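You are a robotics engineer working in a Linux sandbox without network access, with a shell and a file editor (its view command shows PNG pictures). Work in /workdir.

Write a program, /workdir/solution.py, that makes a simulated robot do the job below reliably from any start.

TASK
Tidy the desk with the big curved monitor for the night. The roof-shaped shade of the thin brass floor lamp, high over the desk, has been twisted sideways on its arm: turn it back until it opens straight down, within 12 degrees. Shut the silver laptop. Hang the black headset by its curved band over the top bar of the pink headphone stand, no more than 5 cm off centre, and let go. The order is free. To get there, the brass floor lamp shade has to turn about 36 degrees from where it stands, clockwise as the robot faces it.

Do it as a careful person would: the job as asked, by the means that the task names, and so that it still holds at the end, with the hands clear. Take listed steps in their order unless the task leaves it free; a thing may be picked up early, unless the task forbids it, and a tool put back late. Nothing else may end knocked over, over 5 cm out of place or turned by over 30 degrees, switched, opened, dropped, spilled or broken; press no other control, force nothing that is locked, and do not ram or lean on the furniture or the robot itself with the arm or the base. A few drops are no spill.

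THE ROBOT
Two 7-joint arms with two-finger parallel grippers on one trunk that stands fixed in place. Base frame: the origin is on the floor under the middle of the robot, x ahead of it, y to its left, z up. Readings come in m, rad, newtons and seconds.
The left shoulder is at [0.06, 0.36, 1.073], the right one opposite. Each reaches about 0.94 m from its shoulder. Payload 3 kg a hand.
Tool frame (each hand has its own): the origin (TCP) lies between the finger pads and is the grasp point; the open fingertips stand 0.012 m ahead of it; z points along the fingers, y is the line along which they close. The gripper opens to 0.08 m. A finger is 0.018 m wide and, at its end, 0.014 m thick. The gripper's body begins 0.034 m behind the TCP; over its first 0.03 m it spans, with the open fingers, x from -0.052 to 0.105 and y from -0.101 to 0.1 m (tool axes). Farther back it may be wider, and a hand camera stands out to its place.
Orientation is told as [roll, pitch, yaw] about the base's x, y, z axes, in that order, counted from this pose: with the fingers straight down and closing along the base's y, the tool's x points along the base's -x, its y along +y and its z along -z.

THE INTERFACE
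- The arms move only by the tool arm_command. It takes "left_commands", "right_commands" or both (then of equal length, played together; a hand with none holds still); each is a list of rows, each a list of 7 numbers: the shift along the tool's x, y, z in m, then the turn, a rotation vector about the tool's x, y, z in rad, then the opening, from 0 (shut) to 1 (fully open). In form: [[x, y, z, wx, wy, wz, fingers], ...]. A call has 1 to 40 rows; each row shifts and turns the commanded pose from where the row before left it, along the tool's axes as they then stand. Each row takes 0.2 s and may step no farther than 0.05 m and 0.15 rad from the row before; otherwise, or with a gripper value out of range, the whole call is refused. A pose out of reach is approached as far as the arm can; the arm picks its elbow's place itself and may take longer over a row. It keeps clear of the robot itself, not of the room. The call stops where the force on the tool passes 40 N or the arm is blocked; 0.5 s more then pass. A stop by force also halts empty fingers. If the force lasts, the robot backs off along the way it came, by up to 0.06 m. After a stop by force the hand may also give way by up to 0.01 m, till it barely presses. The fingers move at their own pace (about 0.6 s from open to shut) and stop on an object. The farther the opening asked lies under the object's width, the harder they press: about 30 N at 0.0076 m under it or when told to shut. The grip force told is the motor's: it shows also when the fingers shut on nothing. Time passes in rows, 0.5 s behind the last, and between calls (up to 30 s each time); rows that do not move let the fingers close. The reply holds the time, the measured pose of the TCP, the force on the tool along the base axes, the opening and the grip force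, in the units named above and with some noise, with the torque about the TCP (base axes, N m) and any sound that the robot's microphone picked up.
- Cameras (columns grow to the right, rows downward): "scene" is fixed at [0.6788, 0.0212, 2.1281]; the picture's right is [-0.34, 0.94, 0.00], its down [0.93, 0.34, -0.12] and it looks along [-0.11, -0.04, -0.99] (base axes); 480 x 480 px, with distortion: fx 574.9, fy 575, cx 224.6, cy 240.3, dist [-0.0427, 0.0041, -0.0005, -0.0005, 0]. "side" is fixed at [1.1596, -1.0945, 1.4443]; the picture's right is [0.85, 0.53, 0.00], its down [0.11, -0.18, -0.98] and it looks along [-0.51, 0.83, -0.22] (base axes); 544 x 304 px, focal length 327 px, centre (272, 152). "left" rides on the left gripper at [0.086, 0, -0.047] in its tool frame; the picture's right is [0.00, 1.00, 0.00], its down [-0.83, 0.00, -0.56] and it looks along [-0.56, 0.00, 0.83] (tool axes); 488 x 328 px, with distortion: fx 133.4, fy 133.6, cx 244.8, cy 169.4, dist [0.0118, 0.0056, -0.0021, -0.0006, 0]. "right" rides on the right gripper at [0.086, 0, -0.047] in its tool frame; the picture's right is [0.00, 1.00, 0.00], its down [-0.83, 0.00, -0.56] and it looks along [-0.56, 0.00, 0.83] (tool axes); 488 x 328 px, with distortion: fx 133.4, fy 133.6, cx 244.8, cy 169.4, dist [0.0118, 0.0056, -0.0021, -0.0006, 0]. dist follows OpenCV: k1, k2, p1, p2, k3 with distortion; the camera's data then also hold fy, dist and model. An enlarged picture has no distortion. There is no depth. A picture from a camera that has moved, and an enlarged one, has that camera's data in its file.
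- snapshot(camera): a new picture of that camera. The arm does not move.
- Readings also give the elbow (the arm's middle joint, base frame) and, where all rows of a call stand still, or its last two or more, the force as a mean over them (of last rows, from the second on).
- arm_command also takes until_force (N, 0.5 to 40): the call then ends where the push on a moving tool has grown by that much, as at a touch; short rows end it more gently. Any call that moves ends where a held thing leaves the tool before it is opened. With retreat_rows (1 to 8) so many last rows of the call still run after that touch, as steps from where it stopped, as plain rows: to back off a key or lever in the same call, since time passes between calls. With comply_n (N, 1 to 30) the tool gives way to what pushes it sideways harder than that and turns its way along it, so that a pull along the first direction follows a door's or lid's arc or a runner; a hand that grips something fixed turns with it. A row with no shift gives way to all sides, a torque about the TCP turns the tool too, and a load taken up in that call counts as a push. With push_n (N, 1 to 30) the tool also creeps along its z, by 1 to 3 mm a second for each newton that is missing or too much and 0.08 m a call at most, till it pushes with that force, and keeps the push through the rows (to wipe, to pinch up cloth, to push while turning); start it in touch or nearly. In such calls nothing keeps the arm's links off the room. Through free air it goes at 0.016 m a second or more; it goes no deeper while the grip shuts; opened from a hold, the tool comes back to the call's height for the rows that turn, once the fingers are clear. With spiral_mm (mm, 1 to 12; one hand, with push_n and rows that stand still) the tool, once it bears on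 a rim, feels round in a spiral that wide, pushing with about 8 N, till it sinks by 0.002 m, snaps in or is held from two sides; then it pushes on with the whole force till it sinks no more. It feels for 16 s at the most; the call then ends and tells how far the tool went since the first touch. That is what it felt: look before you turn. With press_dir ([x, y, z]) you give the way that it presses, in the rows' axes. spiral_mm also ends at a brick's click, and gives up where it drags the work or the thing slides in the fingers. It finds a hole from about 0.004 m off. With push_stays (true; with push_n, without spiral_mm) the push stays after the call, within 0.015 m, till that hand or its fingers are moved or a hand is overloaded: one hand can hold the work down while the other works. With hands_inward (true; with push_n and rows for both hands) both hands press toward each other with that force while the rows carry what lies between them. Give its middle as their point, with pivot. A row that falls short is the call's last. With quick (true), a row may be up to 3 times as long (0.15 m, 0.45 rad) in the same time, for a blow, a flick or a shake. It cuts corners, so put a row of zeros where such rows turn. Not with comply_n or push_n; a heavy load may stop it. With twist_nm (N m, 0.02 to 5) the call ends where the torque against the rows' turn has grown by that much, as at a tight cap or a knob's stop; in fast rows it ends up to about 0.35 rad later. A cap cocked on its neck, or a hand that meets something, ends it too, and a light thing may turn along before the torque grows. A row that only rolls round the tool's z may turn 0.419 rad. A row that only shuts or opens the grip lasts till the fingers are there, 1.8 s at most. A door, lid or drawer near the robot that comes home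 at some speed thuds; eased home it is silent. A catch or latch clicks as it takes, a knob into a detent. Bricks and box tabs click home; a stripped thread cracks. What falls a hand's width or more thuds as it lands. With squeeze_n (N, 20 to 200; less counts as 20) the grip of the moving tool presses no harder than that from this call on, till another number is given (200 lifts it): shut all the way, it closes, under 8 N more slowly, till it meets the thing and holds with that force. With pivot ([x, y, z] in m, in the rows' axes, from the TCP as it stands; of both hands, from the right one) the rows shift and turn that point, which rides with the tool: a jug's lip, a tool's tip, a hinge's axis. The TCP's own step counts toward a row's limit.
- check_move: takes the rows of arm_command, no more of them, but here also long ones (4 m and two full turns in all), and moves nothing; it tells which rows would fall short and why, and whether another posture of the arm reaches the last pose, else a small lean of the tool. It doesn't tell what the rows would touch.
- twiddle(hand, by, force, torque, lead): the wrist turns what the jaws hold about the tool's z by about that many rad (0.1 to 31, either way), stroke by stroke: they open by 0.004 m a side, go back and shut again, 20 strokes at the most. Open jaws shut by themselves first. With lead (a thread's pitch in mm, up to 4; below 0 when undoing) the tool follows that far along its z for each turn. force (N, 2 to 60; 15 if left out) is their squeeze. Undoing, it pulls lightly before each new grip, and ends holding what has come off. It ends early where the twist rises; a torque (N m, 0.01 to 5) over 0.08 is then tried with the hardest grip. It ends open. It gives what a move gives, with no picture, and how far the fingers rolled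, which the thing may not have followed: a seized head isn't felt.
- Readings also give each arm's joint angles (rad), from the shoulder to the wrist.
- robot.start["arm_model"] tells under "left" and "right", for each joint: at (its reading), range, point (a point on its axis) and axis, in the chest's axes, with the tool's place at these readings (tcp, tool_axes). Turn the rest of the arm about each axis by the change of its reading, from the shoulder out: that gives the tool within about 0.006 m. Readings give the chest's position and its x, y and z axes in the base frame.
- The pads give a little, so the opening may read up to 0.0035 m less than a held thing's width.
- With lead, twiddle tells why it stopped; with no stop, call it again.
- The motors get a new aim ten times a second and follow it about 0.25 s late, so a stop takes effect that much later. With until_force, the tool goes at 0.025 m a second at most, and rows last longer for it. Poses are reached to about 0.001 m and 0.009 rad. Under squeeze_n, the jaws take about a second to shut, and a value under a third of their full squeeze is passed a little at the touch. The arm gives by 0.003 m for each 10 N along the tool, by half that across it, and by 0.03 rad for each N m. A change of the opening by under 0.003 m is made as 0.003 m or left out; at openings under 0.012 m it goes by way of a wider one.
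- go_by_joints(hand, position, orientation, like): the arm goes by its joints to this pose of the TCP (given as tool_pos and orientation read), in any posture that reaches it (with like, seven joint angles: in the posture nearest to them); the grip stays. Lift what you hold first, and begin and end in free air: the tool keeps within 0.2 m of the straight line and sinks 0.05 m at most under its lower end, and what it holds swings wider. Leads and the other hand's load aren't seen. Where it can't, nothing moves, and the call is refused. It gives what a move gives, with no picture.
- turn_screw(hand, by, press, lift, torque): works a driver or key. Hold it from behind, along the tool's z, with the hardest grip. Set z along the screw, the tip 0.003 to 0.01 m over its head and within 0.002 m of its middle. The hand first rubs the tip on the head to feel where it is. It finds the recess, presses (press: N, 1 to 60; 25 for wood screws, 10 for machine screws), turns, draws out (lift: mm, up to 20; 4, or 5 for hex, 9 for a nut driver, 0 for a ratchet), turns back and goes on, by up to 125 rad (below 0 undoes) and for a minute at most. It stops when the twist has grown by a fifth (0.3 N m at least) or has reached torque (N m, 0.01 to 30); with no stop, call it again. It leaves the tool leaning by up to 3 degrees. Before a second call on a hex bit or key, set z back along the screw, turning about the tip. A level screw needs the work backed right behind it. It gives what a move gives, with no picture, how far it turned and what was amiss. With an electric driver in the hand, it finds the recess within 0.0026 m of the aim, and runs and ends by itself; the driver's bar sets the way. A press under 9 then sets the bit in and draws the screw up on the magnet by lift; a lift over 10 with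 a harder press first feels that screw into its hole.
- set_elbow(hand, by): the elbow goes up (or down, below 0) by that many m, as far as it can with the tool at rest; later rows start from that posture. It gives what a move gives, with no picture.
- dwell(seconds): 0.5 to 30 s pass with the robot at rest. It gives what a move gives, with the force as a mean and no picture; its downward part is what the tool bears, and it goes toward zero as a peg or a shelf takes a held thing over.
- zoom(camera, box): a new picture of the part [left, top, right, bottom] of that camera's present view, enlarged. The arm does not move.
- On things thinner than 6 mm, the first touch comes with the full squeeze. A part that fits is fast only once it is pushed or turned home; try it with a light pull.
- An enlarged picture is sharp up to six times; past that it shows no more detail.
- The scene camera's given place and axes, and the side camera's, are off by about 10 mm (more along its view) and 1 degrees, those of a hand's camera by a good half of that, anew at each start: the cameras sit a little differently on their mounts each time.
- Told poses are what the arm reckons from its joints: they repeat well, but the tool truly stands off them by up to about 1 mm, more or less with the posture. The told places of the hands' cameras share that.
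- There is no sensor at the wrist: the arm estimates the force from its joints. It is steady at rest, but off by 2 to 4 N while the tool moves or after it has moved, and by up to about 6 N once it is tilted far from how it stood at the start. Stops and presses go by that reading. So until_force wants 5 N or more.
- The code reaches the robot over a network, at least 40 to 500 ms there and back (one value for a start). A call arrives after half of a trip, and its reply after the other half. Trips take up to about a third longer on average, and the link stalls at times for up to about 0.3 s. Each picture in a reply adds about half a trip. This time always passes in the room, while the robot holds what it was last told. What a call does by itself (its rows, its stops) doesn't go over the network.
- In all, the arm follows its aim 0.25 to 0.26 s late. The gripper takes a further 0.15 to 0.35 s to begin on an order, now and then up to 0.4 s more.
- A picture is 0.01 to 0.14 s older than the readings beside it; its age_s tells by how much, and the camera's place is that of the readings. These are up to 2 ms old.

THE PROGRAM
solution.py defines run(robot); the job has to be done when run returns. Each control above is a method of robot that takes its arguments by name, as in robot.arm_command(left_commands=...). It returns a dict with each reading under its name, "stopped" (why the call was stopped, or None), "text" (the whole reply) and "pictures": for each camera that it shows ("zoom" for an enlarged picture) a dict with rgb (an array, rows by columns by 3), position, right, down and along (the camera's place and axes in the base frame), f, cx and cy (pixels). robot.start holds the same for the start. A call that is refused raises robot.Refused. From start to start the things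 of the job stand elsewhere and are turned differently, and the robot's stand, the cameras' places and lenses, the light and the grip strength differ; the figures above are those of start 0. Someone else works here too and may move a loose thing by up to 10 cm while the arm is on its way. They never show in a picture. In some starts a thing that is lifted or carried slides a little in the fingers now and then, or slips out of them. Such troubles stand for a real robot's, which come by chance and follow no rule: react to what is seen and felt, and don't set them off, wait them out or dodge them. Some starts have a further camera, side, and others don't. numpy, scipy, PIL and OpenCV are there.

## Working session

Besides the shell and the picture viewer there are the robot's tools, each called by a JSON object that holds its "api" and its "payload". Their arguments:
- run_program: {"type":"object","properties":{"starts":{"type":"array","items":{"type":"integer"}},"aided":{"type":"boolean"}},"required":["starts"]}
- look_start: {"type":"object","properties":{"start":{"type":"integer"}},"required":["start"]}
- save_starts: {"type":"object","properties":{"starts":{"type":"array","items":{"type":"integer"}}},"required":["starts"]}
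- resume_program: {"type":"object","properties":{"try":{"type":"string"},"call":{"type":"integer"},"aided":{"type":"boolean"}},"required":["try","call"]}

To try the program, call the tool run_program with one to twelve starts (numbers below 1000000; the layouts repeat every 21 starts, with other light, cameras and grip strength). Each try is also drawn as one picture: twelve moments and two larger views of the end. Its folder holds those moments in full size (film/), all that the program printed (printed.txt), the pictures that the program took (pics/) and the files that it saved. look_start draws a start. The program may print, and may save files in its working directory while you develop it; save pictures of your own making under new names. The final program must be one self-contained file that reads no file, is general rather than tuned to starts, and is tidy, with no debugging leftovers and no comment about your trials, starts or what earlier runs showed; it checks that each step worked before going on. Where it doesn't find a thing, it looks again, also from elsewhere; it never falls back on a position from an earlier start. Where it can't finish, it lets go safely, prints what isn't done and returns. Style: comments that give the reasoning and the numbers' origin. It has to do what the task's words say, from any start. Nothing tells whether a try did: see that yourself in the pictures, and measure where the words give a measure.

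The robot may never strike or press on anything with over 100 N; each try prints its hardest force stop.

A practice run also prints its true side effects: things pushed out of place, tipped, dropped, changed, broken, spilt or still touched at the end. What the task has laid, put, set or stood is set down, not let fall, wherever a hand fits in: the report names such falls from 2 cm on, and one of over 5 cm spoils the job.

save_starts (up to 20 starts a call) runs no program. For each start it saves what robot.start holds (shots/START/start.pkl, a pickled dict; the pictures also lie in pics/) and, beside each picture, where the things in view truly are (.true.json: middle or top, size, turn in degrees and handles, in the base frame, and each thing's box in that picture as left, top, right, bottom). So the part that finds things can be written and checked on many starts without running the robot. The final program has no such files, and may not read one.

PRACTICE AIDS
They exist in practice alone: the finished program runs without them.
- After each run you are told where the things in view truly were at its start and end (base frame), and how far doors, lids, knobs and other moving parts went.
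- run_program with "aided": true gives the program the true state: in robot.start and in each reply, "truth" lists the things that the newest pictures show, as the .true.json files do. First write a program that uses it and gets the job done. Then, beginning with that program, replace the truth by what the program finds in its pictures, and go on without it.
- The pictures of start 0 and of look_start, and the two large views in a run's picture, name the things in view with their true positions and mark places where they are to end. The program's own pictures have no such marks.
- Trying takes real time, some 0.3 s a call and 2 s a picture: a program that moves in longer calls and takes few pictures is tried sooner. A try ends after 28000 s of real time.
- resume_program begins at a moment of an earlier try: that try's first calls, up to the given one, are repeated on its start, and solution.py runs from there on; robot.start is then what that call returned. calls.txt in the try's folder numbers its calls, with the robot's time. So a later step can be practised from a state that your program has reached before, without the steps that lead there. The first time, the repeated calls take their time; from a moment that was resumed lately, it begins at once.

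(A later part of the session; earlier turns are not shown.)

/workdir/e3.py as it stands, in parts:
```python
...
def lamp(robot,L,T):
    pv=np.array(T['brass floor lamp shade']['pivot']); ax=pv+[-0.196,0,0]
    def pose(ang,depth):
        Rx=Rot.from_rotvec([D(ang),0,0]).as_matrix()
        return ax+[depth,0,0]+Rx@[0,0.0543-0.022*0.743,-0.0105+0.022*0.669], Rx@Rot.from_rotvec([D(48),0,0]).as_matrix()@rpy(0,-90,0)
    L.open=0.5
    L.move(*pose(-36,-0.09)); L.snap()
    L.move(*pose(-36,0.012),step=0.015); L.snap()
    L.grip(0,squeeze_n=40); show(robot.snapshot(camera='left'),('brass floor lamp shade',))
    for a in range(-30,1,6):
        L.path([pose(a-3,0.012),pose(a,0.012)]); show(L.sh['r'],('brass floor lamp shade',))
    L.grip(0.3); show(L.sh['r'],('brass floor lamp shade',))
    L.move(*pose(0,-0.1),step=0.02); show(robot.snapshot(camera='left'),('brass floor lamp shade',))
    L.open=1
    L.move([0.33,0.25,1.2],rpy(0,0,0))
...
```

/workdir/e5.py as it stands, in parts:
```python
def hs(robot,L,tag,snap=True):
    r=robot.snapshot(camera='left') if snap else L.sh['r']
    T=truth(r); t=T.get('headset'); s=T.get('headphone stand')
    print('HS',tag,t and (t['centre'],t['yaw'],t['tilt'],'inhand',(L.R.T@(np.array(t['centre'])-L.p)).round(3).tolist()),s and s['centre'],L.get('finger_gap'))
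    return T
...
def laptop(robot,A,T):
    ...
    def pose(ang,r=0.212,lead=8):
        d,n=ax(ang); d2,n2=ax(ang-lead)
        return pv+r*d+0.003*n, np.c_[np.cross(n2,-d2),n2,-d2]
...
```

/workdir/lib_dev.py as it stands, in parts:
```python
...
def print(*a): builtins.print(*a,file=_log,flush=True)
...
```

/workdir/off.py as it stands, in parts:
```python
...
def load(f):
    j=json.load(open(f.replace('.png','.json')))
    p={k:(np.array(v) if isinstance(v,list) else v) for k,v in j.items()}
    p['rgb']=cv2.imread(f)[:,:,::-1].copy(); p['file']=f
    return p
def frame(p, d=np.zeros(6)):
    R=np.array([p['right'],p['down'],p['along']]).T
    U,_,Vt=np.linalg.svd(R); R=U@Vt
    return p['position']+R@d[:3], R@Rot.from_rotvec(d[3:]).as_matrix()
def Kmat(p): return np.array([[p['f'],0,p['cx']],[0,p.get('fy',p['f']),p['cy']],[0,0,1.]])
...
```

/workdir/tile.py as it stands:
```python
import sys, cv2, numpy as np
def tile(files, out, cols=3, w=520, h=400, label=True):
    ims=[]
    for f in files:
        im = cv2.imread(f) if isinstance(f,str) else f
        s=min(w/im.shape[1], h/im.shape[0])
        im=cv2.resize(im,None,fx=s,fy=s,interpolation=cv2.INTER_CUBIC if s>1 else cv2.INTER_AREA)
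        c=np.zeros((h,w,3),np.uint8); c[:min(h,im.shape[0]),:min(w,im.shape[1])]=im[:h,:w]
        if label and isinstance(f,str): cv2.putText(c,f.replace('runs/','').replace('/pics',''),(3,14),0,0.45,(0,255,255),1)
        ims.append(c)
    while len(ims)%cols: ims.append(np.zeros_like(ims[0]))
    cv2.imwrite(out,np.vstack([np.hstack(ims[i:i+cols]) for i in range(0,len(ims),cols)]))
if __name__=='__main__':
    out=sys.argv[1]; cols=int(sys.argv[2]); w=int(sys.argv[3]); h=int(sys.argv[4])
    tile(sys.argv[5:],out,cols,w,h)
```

View /workdir/view/a.png

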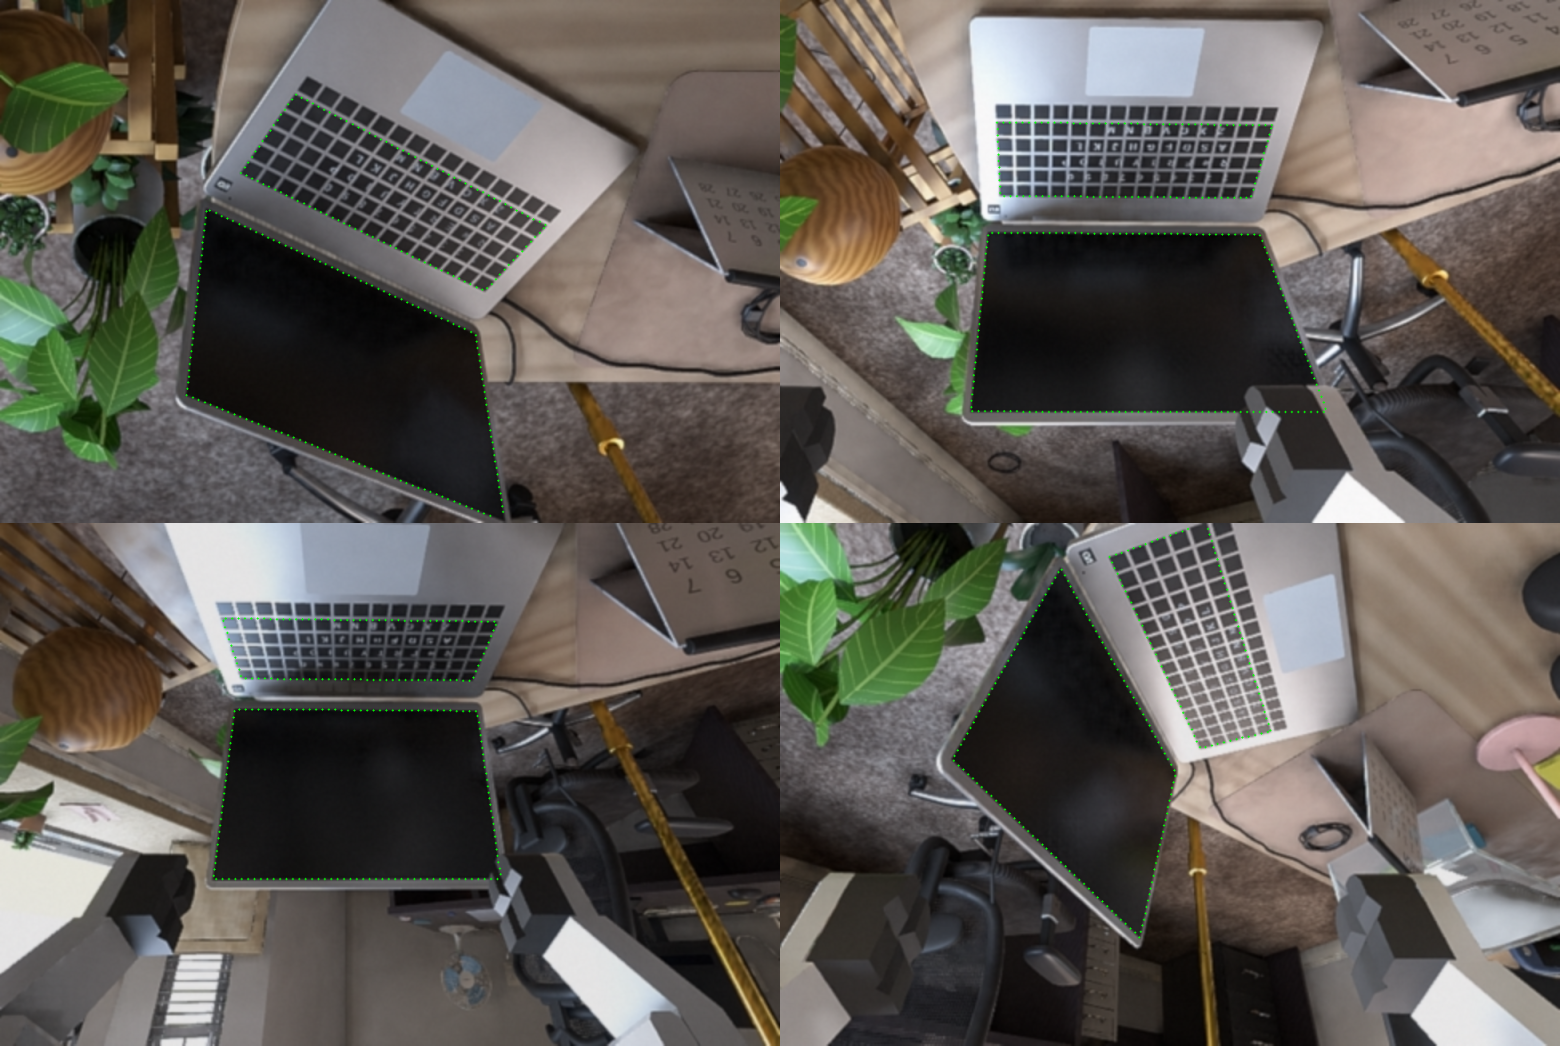

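```bash
mkdir -p /workdir/src; cd /workdir; cat > src/p1_vision.py <<'E'
"""Tidy the desk: level the lamp's shade, hang the headset, shut the laptop.

Things are found by matching the outline of a simple model to the pictures of
the two hand cameras. The same fits also measure how each camera really sits on
its mount, which brings the told error of about 6 mm down to about 1 mm.

Lengths are in metres, angles in radians unless a name or comment says degrees.
The models' dimensions were measured on the things themselves.
"""
import itertools
from collections import namedtuple

import cv2
import numpy as np
from scipy.ndimage import map_coordinates
from scipy.spatial.transform import Rotation

rad = np.radians
UP = np.array([0.0, 0.0, 1.0])
DESK = 0.72     # height of the desk's top; a first guess that the fits refine


class Trouble(Exception):
    """A step went wrong; the text says how."""


# ------------------------------------------------------------------ geometry

# A pose is an array of these seven numbers; LID only counts for the laptop.
X, Y, Z, ROLL, PITCH, YAW, LID = range(7)


def pose_of(x=0.0, y=0.0, z=0.0, roll=0.0, pitch=0.0, yaw=0.0, lid=0.0):
    return np.array([x, y, z, roll, pitch, yaw, lid], float)


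def turn(roll=0.0, pitch=0.0, yaw=0.0):
    return Rotation.from_euler('xyz', [roll, pitch, yaw]).as_matrix()


def frame(place, axes):
    """The 4 x 4 matrix of a frame with that origin and those axes (columns)."""
    matrix = np.eye(4)
    matrix[:3, :3], matrix[:3, 3] = axes, place
    return matrix


def shift(x=0.0, y=0.0, z=0.0):
    return frame([x, y, z], np.eye(3))


def spin(roll=0.0, pitch=0.0, yaw=0.0):
    return frame([0, 0, 0], turn(roll, pitch, yaw))


def frame_of(pose):
    return frame(pose[:3], turn(*pose[ROLL:LID]))


def pose_from(matrix):
    angles = Rotation.from_matrix(matrix[:3, :3]).as_euler('xyz')
    return pose_of(*matrix[:3, 3], *angles)


def seen_from(first, second):
    """The second frame in the first frame's own coordinates."""
    return np.linalg.inv(first) @ second


def apart(first, second):
    """Distance and angle between two frames."""
    step = seen_from(first, second)
    return np.linalg.norm(step[:3, 3]), Rotation.from_matrix(step[:3, :3]).magnitude()


def wrap(angle, low, period=2 * np.pi):
    return (angle - low) % period + low


FINGERS_DOWN = spin(pitch=np.pi)    # the tool's axes at orientation [0, 0, 0]


# -------------------------------------------------------------------- models
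# A model is a list of convex parts, each given by its corner points.

def box(xs, ys, zs):
    return np.array(list(itertools.product(xs, ys, zs)), float)


def lathe(profile, sides=24):
    """A body of revolution about z from its (radius, z) pairs."""
    angles = np.arange(sides) * 2 * np.pi / sides
    return np.array([[r * np.cos(a), r * np.sin(a), z] for r, z in profile for a in angles])


def rounded_box(half, radius):
    ways = np.array([w for w in itertools.product((0, 1), repeat=3) if any(w)], float)
    ways /= np.linalg.norm(ways, axis=1, keepdims=True)
    corner = np.array(half) - radius + radius * ways
    return np.vstack([sign * corner for sign in box(*[(-1, 1)] * 3)])


RIDGE = np.array([0.0025, 0.036])       # (y, z) of the upper edge of the shade's left plate
EAVES = np.array([0.0543, -0.0105])     # and of its lower edge


def shade_parts():
    """Origin: the turning axis at the open front end; x runs to the lamp's arm."""
    length, socket_radius, socket_length = 0.191, 0.0234, 0.076
    plates = [np.array([[x, side * (y + out), z + out]
                        for x in (0, length) for y, z in (RIDGE, EAVES) for out in (-0.0007, 0.0007)])
              for side in (-1, 1)]
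    gable = np.array([[length, side * y, z] for y, z in (RIDGE, EAVES) for side in (-1, 1)])
    socket = lathe([(socket_radius, length), (socket_radius, length + socket_length)])[:, [2, 0, 1]]
    return plates + [gable, socket]


def stand_parts():
    """Origin: under the middle of the foot; the top bar rises along x by 28 degrees."""
    foot = lathe([(0.050, 0), (0.052, 0.002), (0.052, 0.007), (0.050, 0.009)])
    post = lathe([(0.005, 0.009), (0.005, 0.168)], 12) + [0.011, 0, 0]
    bar = rounded_box([0.0376, 0.014, 0.0036], 0.002) @ turn(pitch=rad(-28)).T + [-0.0137, 0, 0.1614]
    return [foot, post, bar]


CUP_RADIUS = 0.042
BAND_RADIUS = 0.0077                    # the band is a round tube
BAND_CENTRE, BAND_WIDE, BAND_HIGH = 0.0535, 0.077, 0.0813   # its middle line is half an ellipse


def band_height(x):
    return BAND_CENTRE + BAND_HIGH * np.sqrt(1 - (x / BAND_WIDE) ** 2)


def headset_parts():
    """Origin: midway between the cups; x runs through both, z to the top of the band."""
    half_thick, edge = 0.017, 0.010
    profile = [(CUP_RADIUS - edge + edge * np.cos(a), side * (half_thick - edge + edge * np.sin(a)))
               for side in (-1, 1) for a in np.linspace(0, np.pi / 2, 4)]
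    cups = [lathe(profile)[:, [2, 0, 1]] + [side * 0.065, 0, 0] for side in (-1, 1)]
    circle = lathe([(BAND_RADIUS, 0)], 12)
    rings = []
    for a in np.linspace(0, np.pi, 13):
        middle = np.array([BAND_WIDE * np.cos(a), 0, BAND_CENTRE + BAND_HIGH * np.sin(a)])
        outward = np.array([BAND_HIGH * np.cos(a), 0, BAND_WIDE * np.sin(a)])
        rings.append(middle + circle[:, :1] * [0, 1, 0] + circle[:, 1:2] * outward / np.linalg.norm(outward))
    rings = [rings[0] - 0.017 * UP] + rings + [rings[-1] - 0.017 * UP]   # the ends enter the cups
    return cups + [np.vstack(pair) for pair in zip(rings, rings[1:])]


def open_laptop_parts(lid):
    """Origin: the middle of the hinge; x points to the rear. The screen and the field of keys."""
    screen = box((-0.214, -0.015), (-0.1546, 0.1546), (0.001,)) @ turn(pitch=lid).T
    keys = box((-0.144, -0.0336), (-0.1404, 0.1404), (-0.0027,))
    return [screen, keys]


# The colour tests work on the logarithms of red, green and blue, so that the
# strength of the light drops out of their differences.

def pinkness(r, g, b):
    return 3 * (r - g - 0.8 * np.abs(g - b))    # wood is reddish too, but lacks blue


def brassiness(r, g, b):
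    return np.clip(np.minimum(g - b, 3 * (r - g) + 0.2), 0, 0.7)    # yellow, but not leaf green


def darkness(r, g, b):
    return -np.clip((r + g + b) / 3, 3.2, 5.2)  # all below level 25 is black, above 180 light


def rigid(parts):
    return lambda lid: parts


# parts(lid) gives the model. An edge counts where colour() drops by contrast.
# spread is the prior doubt about each number of the pose; zero holds it fixed.
Thing = namedtuple('Thing', 'name parts colour contrast spread')

SHADE = Thing('lamp shade', rigid(shade_parts()), brassiness, 0.12,
              pose_of(0.03, 0.03, 0.03, 0.5, 0.003, 0.1))
STAND = Thing('headphone stand', rigid(stand_parts()), pinkness, 0.08,
              pose_of(0.03, 0.03, 0.003, 0.005, 0.02, 0.3))
HEADSET = Thing('headset', rigid(headset_parts()), darkness, 0.15,
                pose_of(0.03, 0.03, 0.003, 0.1, 0.005, 0.3))
LAPTOP = Thing('laptop', open_laptop_parts, darkness, 0.15,
               pose_of(0.03, 0.03, 0.003, 0, 0, 0.2, 0.3))


def corners(thing, pose):
    """All corner points of the model at that pose, in the base frame."""
    return np.vstack(thing.parts(pose[LID])) @ turn(*pose[ROLL:LID]).T + pose[:3]


def middle_of(thing, pose):
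    points = corners(thing, pose)
    return (points.min(0) + points.max(0)) / 2


# -------------------------------------------------------------------- vision

HANDS = ('left', 'right')
Fit = namedtuple('Fit', 'pose support')     # support: share of the outline found, per view


def camera_frame(picture):
    """The told frame of a camera: x to the right, y down, z along its view."""
    axes = np.array([picture['right'], picture['down'], picture['along']], float).T
    return frame(picture['position'], Rotation.from_matrix(axes).as_matrix())


class View:
    """An enlarged, and thus undistorted, picture from one hand's camera."""

    def __init__(self, picture, hand):
        self.camera = camera_frame(picture)
        self.focal = picture['f']
        # The told centre counts from the picture's corner, arrays from the first pixel's middle.
        self.centre = np.array([picture['cx'], picture['cy']]) - 0.5
        self.size = np.array(picture['rgb'].shape[1::-1])
        self.slot = slice(6 * HANDS.index(hand), 6 * HANDS.index(hand) + 6)
        self.rgb = cv2.GaussianBlur(picture['rgb'].astype(np.float32), (0, 0), 0.7)

    def colour(self, thing):
        return thing.colour(*np.log(self.rgb + 8).transpose(2, 0, 1))   # the 8 tames grain in the dark

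    def project(self, points, mounts):
        """Pixels of points, allowing for the camera's shift and turn on its mount."""
        error = mounts[self.slot]
        local = (points - self.camera[:3, 3]) @ self.camera[:3, :3] - error[:3]
        local = local @ cv2.Rodrigues(error[3:])[0]
        return self.focal * local[..., :2] / np.maximum(local[..., 2:], 0.01) + self.centre

    def pixels_per_metre(self, point):
        return self.focal / max((point - self.camera[:3, 3]) @ self.camera[:3, 2], 0.05)

    def holds(self, pixels):
        return ((pixels > 2) & (pixels < self.size - 3)).all(-1)


class Outline:
    """Samples along a model's silhouette in one view, each tied to an edge of the model."""

    def __init__(self, thing, pose, view, mounts, spacing=4.0):
        pixels = view.project(corners(thing, pose), mounts)
        bounds = np.cumsum([0] + [len(part) for part in thing.parts(pose[LID])])
        covered = np.zeros(view.size[::-1], np.uint8)
        samples = []
        for low, high in zip(bounds, bounds[1:]):
            hull = low + cv2.convexHull(pixels[low:high].astype(np.float32), returnPoints=False).ravel()
            cv2.fillConvexPoly(covered, np.round(8 * pixels[hull]).astype(np.int32), 1, shift=3)
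            following = np.roll(hull, -1)
            sides = pixels[following] - pixels[hull]
            lengths = np.linalg.norm(sides, axis=1) + 1e-9
            run = np.r_[0, np.cumsum(lengths)]
            along = np.arange(spacing / 2, min(run[-1], 5000), spacing)
            side = np.searchsorted(run, along) - 1
            samples.append((hull[side], following[side], ((along - run[side]) / lengths[side])[:, None],
                            sides[side][:, ::-1] * [1, -1] / lengths[side, None]))
        self.first, self.second, self.share, self.normals = map(np.concatenate, zip(*samples))
        # Samples that lie on another part are not on the silhouette.
        spots = self.between(pixels)
        outside = np.round(spots + 2.5 * self.normals).astype(int).clip(0, view.size - 1)
        self.keep(view.holds(spots) & (covered[outside[:, 1], outside[:, 0]] == 0))
        self.pixels = self.between(pixels)

    def between(self, values):
        return values[self.first] * (1 - self.share) + values[self.second] * self.share

    def keep(self, chosen):
        self.first, self.second = self.first[chosen], self.second[chosen]
        self.share, self.normals = self.share[chosen], self.normals[chosen]


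def nearest_edges(colour, outline, reach):
    """Offset (pixels, outward) and strength of the best drop of colour across each sample."""
    # Wide windows at long reach overlook thin lines, such as those between the keys.
    window = int(max(3, reach * 0.8))
    count = int(2 * reach) + 1
    offsets = np.arange(-count - window, count + window + 1) / 2
    spots = outline.pixels[:, None] + offsets[:, None] * outline.normals[:, None]
    values = map_coordinates(colour, [spots[..., 1], spots[..., 0]], order=1, mode='nearest')
    sums = np.c_[np.zeros(len(values)), np.cumsum(values, 1)]
    at = np.arange(window, len(offsets) - window)
    drop = (sums[:, at] - sums[:, at - window] - sums[:, at + window + 1] + sums[:, at + 1]) / window
    offsets = offsets[at]
    best = 1 + (drop * (1 - 0.4 * (offsets / reach) ** 2))[:, 1:-1].argmax(1)   # near edges first
    before, peak, after = (drop[np.arange(len(best)), best + k] for k in (-1, 0, 1))
    fraction = np.clip((after - before) / np.maximum(4 * peak - 2 * before - 2 * after, 1e-6), -1, 1)
    return offsets[best] + fraction / 2, peak


class Eyes:
    """Finds and measures things in views, and learns the cameras' mounts on the way."""

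    def __init__(self):
        self.mounts = np.zeros(12)      # per hand: shift and turn of the camera, in its own axes
        self.doubt = np.diag(([0.006] * 3 + [0.01] * 3) * 2) ** 2   # their told size

    def fit(self, thing, guess, views, reach=0.02, spread=None, learn=False):
        """Pull the model from the guess onto the edges that lie within reach of its outline."""
        spread = thing.spread if spread is None else spread
        colours = [view.colour(thing) for view in views]
        prior = np.r_[guess, self.mounts]
        stiffness = np.zeros((19, 19))
        stiffness[:7, :7] = np.diag(1 / np.maximum(spread, 1e-6) ** 2)
        stiffness[7:, 7:] = np.linalg.inv(self.doubt)
        state = prior.copy()
        reaches = [reach * 0.7 ** k for k in range(12) if reach * 0.7 ** k > 0.002] + [0.002] * 2
        for reach in reaches:
            matches = [self.match(thing, state, view, colour, reach) for view, colour in zip(views, colours)]
            for _ in range(2):
                normal, pull = stiffness.copy(), stiffness @ (prior - state)
                for misses, weigh, _ in matches:
                    miss = misses(state)
                    slopes = np.array([(misses(state + 1e-5 * axis) - miss) / 1e-5 for axis in np.eye(19)])
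                    normal += slopes * weigh(miss) @ slopes.T
                    pull -= slopes * weigh(miss) @ miss
                state += np.linalg.solve(normal, pull)
        support = np.array([self.match(thing, state, view, colour, 0.004)[2]
                            for view, colour in zip(views, colours)])
        if learn and support.min() > 0.5:
            # Errors of the models don't average out, hence the floor under the doubt.
            self.mounts = state[7:]
            self.doubt = np.linalg.inv(normal)[7:, 7:] + np.diag(([0.0004] * 3 + [0.001] * 3) * 2) ** 2
        return Fit(state[:7], support)

    @staticmethod
    def match(thing, state, view, colour, reach):
        """Pair the outline with edges: their misses for any state, their weights, and the support."""
        scale = view.pixels_per_metre(middle_of(thing, state[:7]))
        reach = max(2.0, reach * scale)
        outline = Outline(thing, state[:7], view, state[7:])
        offsets, strengths = nearest_edges(colour, outline, reach)
        found = strengths > thing.contrast
        support = np.sum(found & (np.abs(offsets) < max(1.2, 0.0018 * scale))) / max(len(found), 30)
        edges = (outline.pixels + offsets[:, None] * outline.normals)[found]
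        outline.keep(found)

        def misses(state):
            pixels = outline.between(view.project(corners(thing, state[:7]), state[7:]))
            return ((pixels - edges) * outline.normals).sum(1)

        def weigh(miss):
            # Cauchy weights ignore stray edges. Neighbours err alike, so that a
            # whole view counts as no more than 40 independent samples.
            noise = max(0.7, reach / 4)
            return min(1, 40 / max(len(miss), 1)) / (noise ** 2 + miss ** 2)

        return misses, weigh, support

    def search(self, thing, views, guesses, offsets):
        """Try each guess at each offset, and fit those whose outlines follow the colour best."""
        slopes = []
        for view in views:
            # Blurred by 5 mm, an edge is still felt from the nearest node of the grid.
            blur = max(1.0, 0.005 * view.pixels_per_metre(np.mean(guesses, 0)[:3]))
            smooth = cv2.GaussianBlur(view.colour(thing), (0, 0), blur)
            slopes.append(np.dstack(np.gradient(smooth)[::-1]) * blur / thing.contrast)
        ranked = []
        for guess in guesses:
            points, scores = corners(thing, guess), np.zeros(len(offsets))
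            for view, slope in zip(views, slopes):
                outline = Outline(thing, guess, view, self.mounts)
                outline.keep(slice(None, None, 1 + len(outline.share) // 60))
                pixels = view.project(outline.between(points) + offsets[:, None], self.mounts)
                cells = np.round(pixels).astype(int).clip(0, view.size - 1)
                drops = -(slope[cells[..., 1], cells[..., 0]] * outline.normals).sum(-1)
                scores += (np.tanh(drops) * view.holds(pixels)).sum(1) / max(len(outline.share), 30)
            ranked.append((scores.max(), guess + pose_of(*offsets[scores.argmax()])))
        ranked.sort(key=lambda entry: -entry[0])
        fits = [self.fit(thing, pose, views, reach=0.012) for _, pose in ranked[:4]]
        return max(fits, key=lambda fit: fit.support.mean())
E
cat > t1.py <<'E'
import sys,time,pickle,cv2,numpy as np
exec(open('src/p1_vision.py').read())
from off import load
from tile import tile
np.set_printoptions(precision=4,suppress=True,linewidth=200)
def mk(i,h):
    p=load('runs/003_start0/pics/%03d_zoom.png'%i); return View(p,h)
def draw(thing,pose,views,mounts,scale=1):
    ims=[]
    for v in views:
        im=cv2.resize(v.rgb[:,:,::-1].clip(0,255).astype(np.uint8),None,fx=scale,fy=scale)
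        for u in Outline(thing,pose,v,mounts).pixels: cv2.circle(im,tuple(int(round(a)) for a in (u+.5)*scale-.5),0 if scale==1 else 1,(0,255,0),-1)
        ims.append(im)
    return ims
sets=[(SHADE,pose_of(.606,.06,1.31,rad(-36)),[mk(i,'left') for i in (6,10,13,17)]),
(STAND,pose_of(.528,.22,.721,0,-.02),[mk(i,'left') for i in (20,25,30,34)]+[mk(i,'right') for i in (52,56)]),
(HEADSET,pose_of(.417,.048,.762,0,0,rad(81)),[mk(i,'left') for i in (21,26,31,35)]+[mk(i,'right') for i in (51,55)]),
(LAPTOP,pose_of(.759,-.228,.736,0,0,rad(-28),rad(104.1)),[mk(i,'right') for i in (3,40,44,47)])]
rng=np.random.default_rng(0); ims=[]
for th,tr,vs in sets:
    for k in range(3):
        E=Eyes(); g=tr+(th.spread>0.01)*rng.normal(size=7)*[.007,.007,.007,.08,.0,.08,.08]
        t=time.time(); f=E.fit(th,g,vs,learn=True); print(th.name,(f.pose-tr)*[1000,1000,1000,57.3,57.3,57.3,57.3],f.support.round(2),'%.1fs'%(time.time()-t))
    print(E.mounts*1000, np.sqrt(np.diag(E.doubt))*1000)
    ims+=draw(th,f.pose,vs,E.mounts)
tile(ims,'view/a.png',4,440,295)
E
python3 t1.py
```

```text
lamp shade [ 0.7152 -0.7531  2.4264 -0.2891  0.0672 -0.196   0.    ] [0.83 0.53 0.97 0.96] 0.1s
lamp shade [ 0.7107 -0.7556  2.3737 -0.2904  0.0666 -0.2001  0.    ] [0.83 0.53 0.97 0.96] 0.1s
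lamp shade [ 0.7099 -0.7659  2.3647 -0.2889  0.0671 -0.1928  0.    ] [0.83 0.53 0.97 0.96] 0.1s
[ -2.1178   2.2351   6.3585  -5.8057   3.5709 -10.1668   0.       0.       0.       0.       0.       0.    ] [ 0.887   1.6335  0.6634  1.7338  1.7742  2.0583  6.0133  6.0133  6.0133 10.0499 10.0499 10.0499]
headphone stand [-0.7374 -0.0528 -2.4022  0.0715 -0.0388  0.3651  0.    ] [0.91 0.7  0.95 0.98 0.74 0.74] 0.2s
headphone stand [-0.7406 -0.0544 -2.4079  0.0707 -0.0373  0.3671  0.    ] [0.91 0.7  0.95 0.98 0.74 0.74] 0.2s
headphone stand [-0.7378 -0.0529 -2.4041  0.0714 -0.0388  0.3657  0.    ] [0.91 0.7  0.95 0.98 0.74 0.74] 0.2s
[ -3.3193  -2.3098   4.1883  -5.0447   6.0541 -13.896    3.4895   1.9922   0.8798   6.2858  17.0509  -1.757 ] [1.0698 0.9224 0.6851 2.0306 2.8071 2.3955 2.1386 2.0672 0.9487 3.6085 3.5548 3.7929]
headset [-0.8418 -0.7317  0.1826  0.2012 -0.0204 -0.4832  0.    ] [0.95 0.86 0.43 0.58 0.96 0.95] 0.3s
headset [-0.9245 -0.8169 -0.5005 -0.367   0.0821 -0.5133  0.    ] [0.92 0.85 0.5  0.47 0.95 0.95] 0.3s
headset [ 0.8427  0.0973  0.8196 -0.4974 -0.0026 -0.5461  0.    ] [0.91 0.83 0.39 0.6  0.95 0.95] 0.3s
[0. 0. 0. 0. 0. 0. 0. 0. 0. 0. 0. 0.] [ 6.  6.  6. 10. 10. 10.  6.  6.  6. 10. 10. 10.]
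laptop [ 3.7222 -1.8108 -0.4175  0.      0.     -0.183  -8.6942] [0.52 0.58 0.58 0.4 ] 0.1s
laptop [ 0.6764 -0.3176  0.8342  0.      0.     -0.0229 -0.0759] [0.8  0.74 0.74 0.8 ] 0.1s
laptop [ 0.6785 -0.3177  0.8365  0.      0.     -0.0215 -0.0769] [0.8  0.74 0.74 0.8 ] 0.1s
[ 0.      0.      0.      0.      0.      0.      0.9423  0.0364 -0.3385 -3.9134 14.5915 -7.0659] [ 6.0133  6.0133  6.0133 10.0499 10.0499 10.0499  0.7631  1.4622  1.2576  1.8182  1.3593  3.0685]
```

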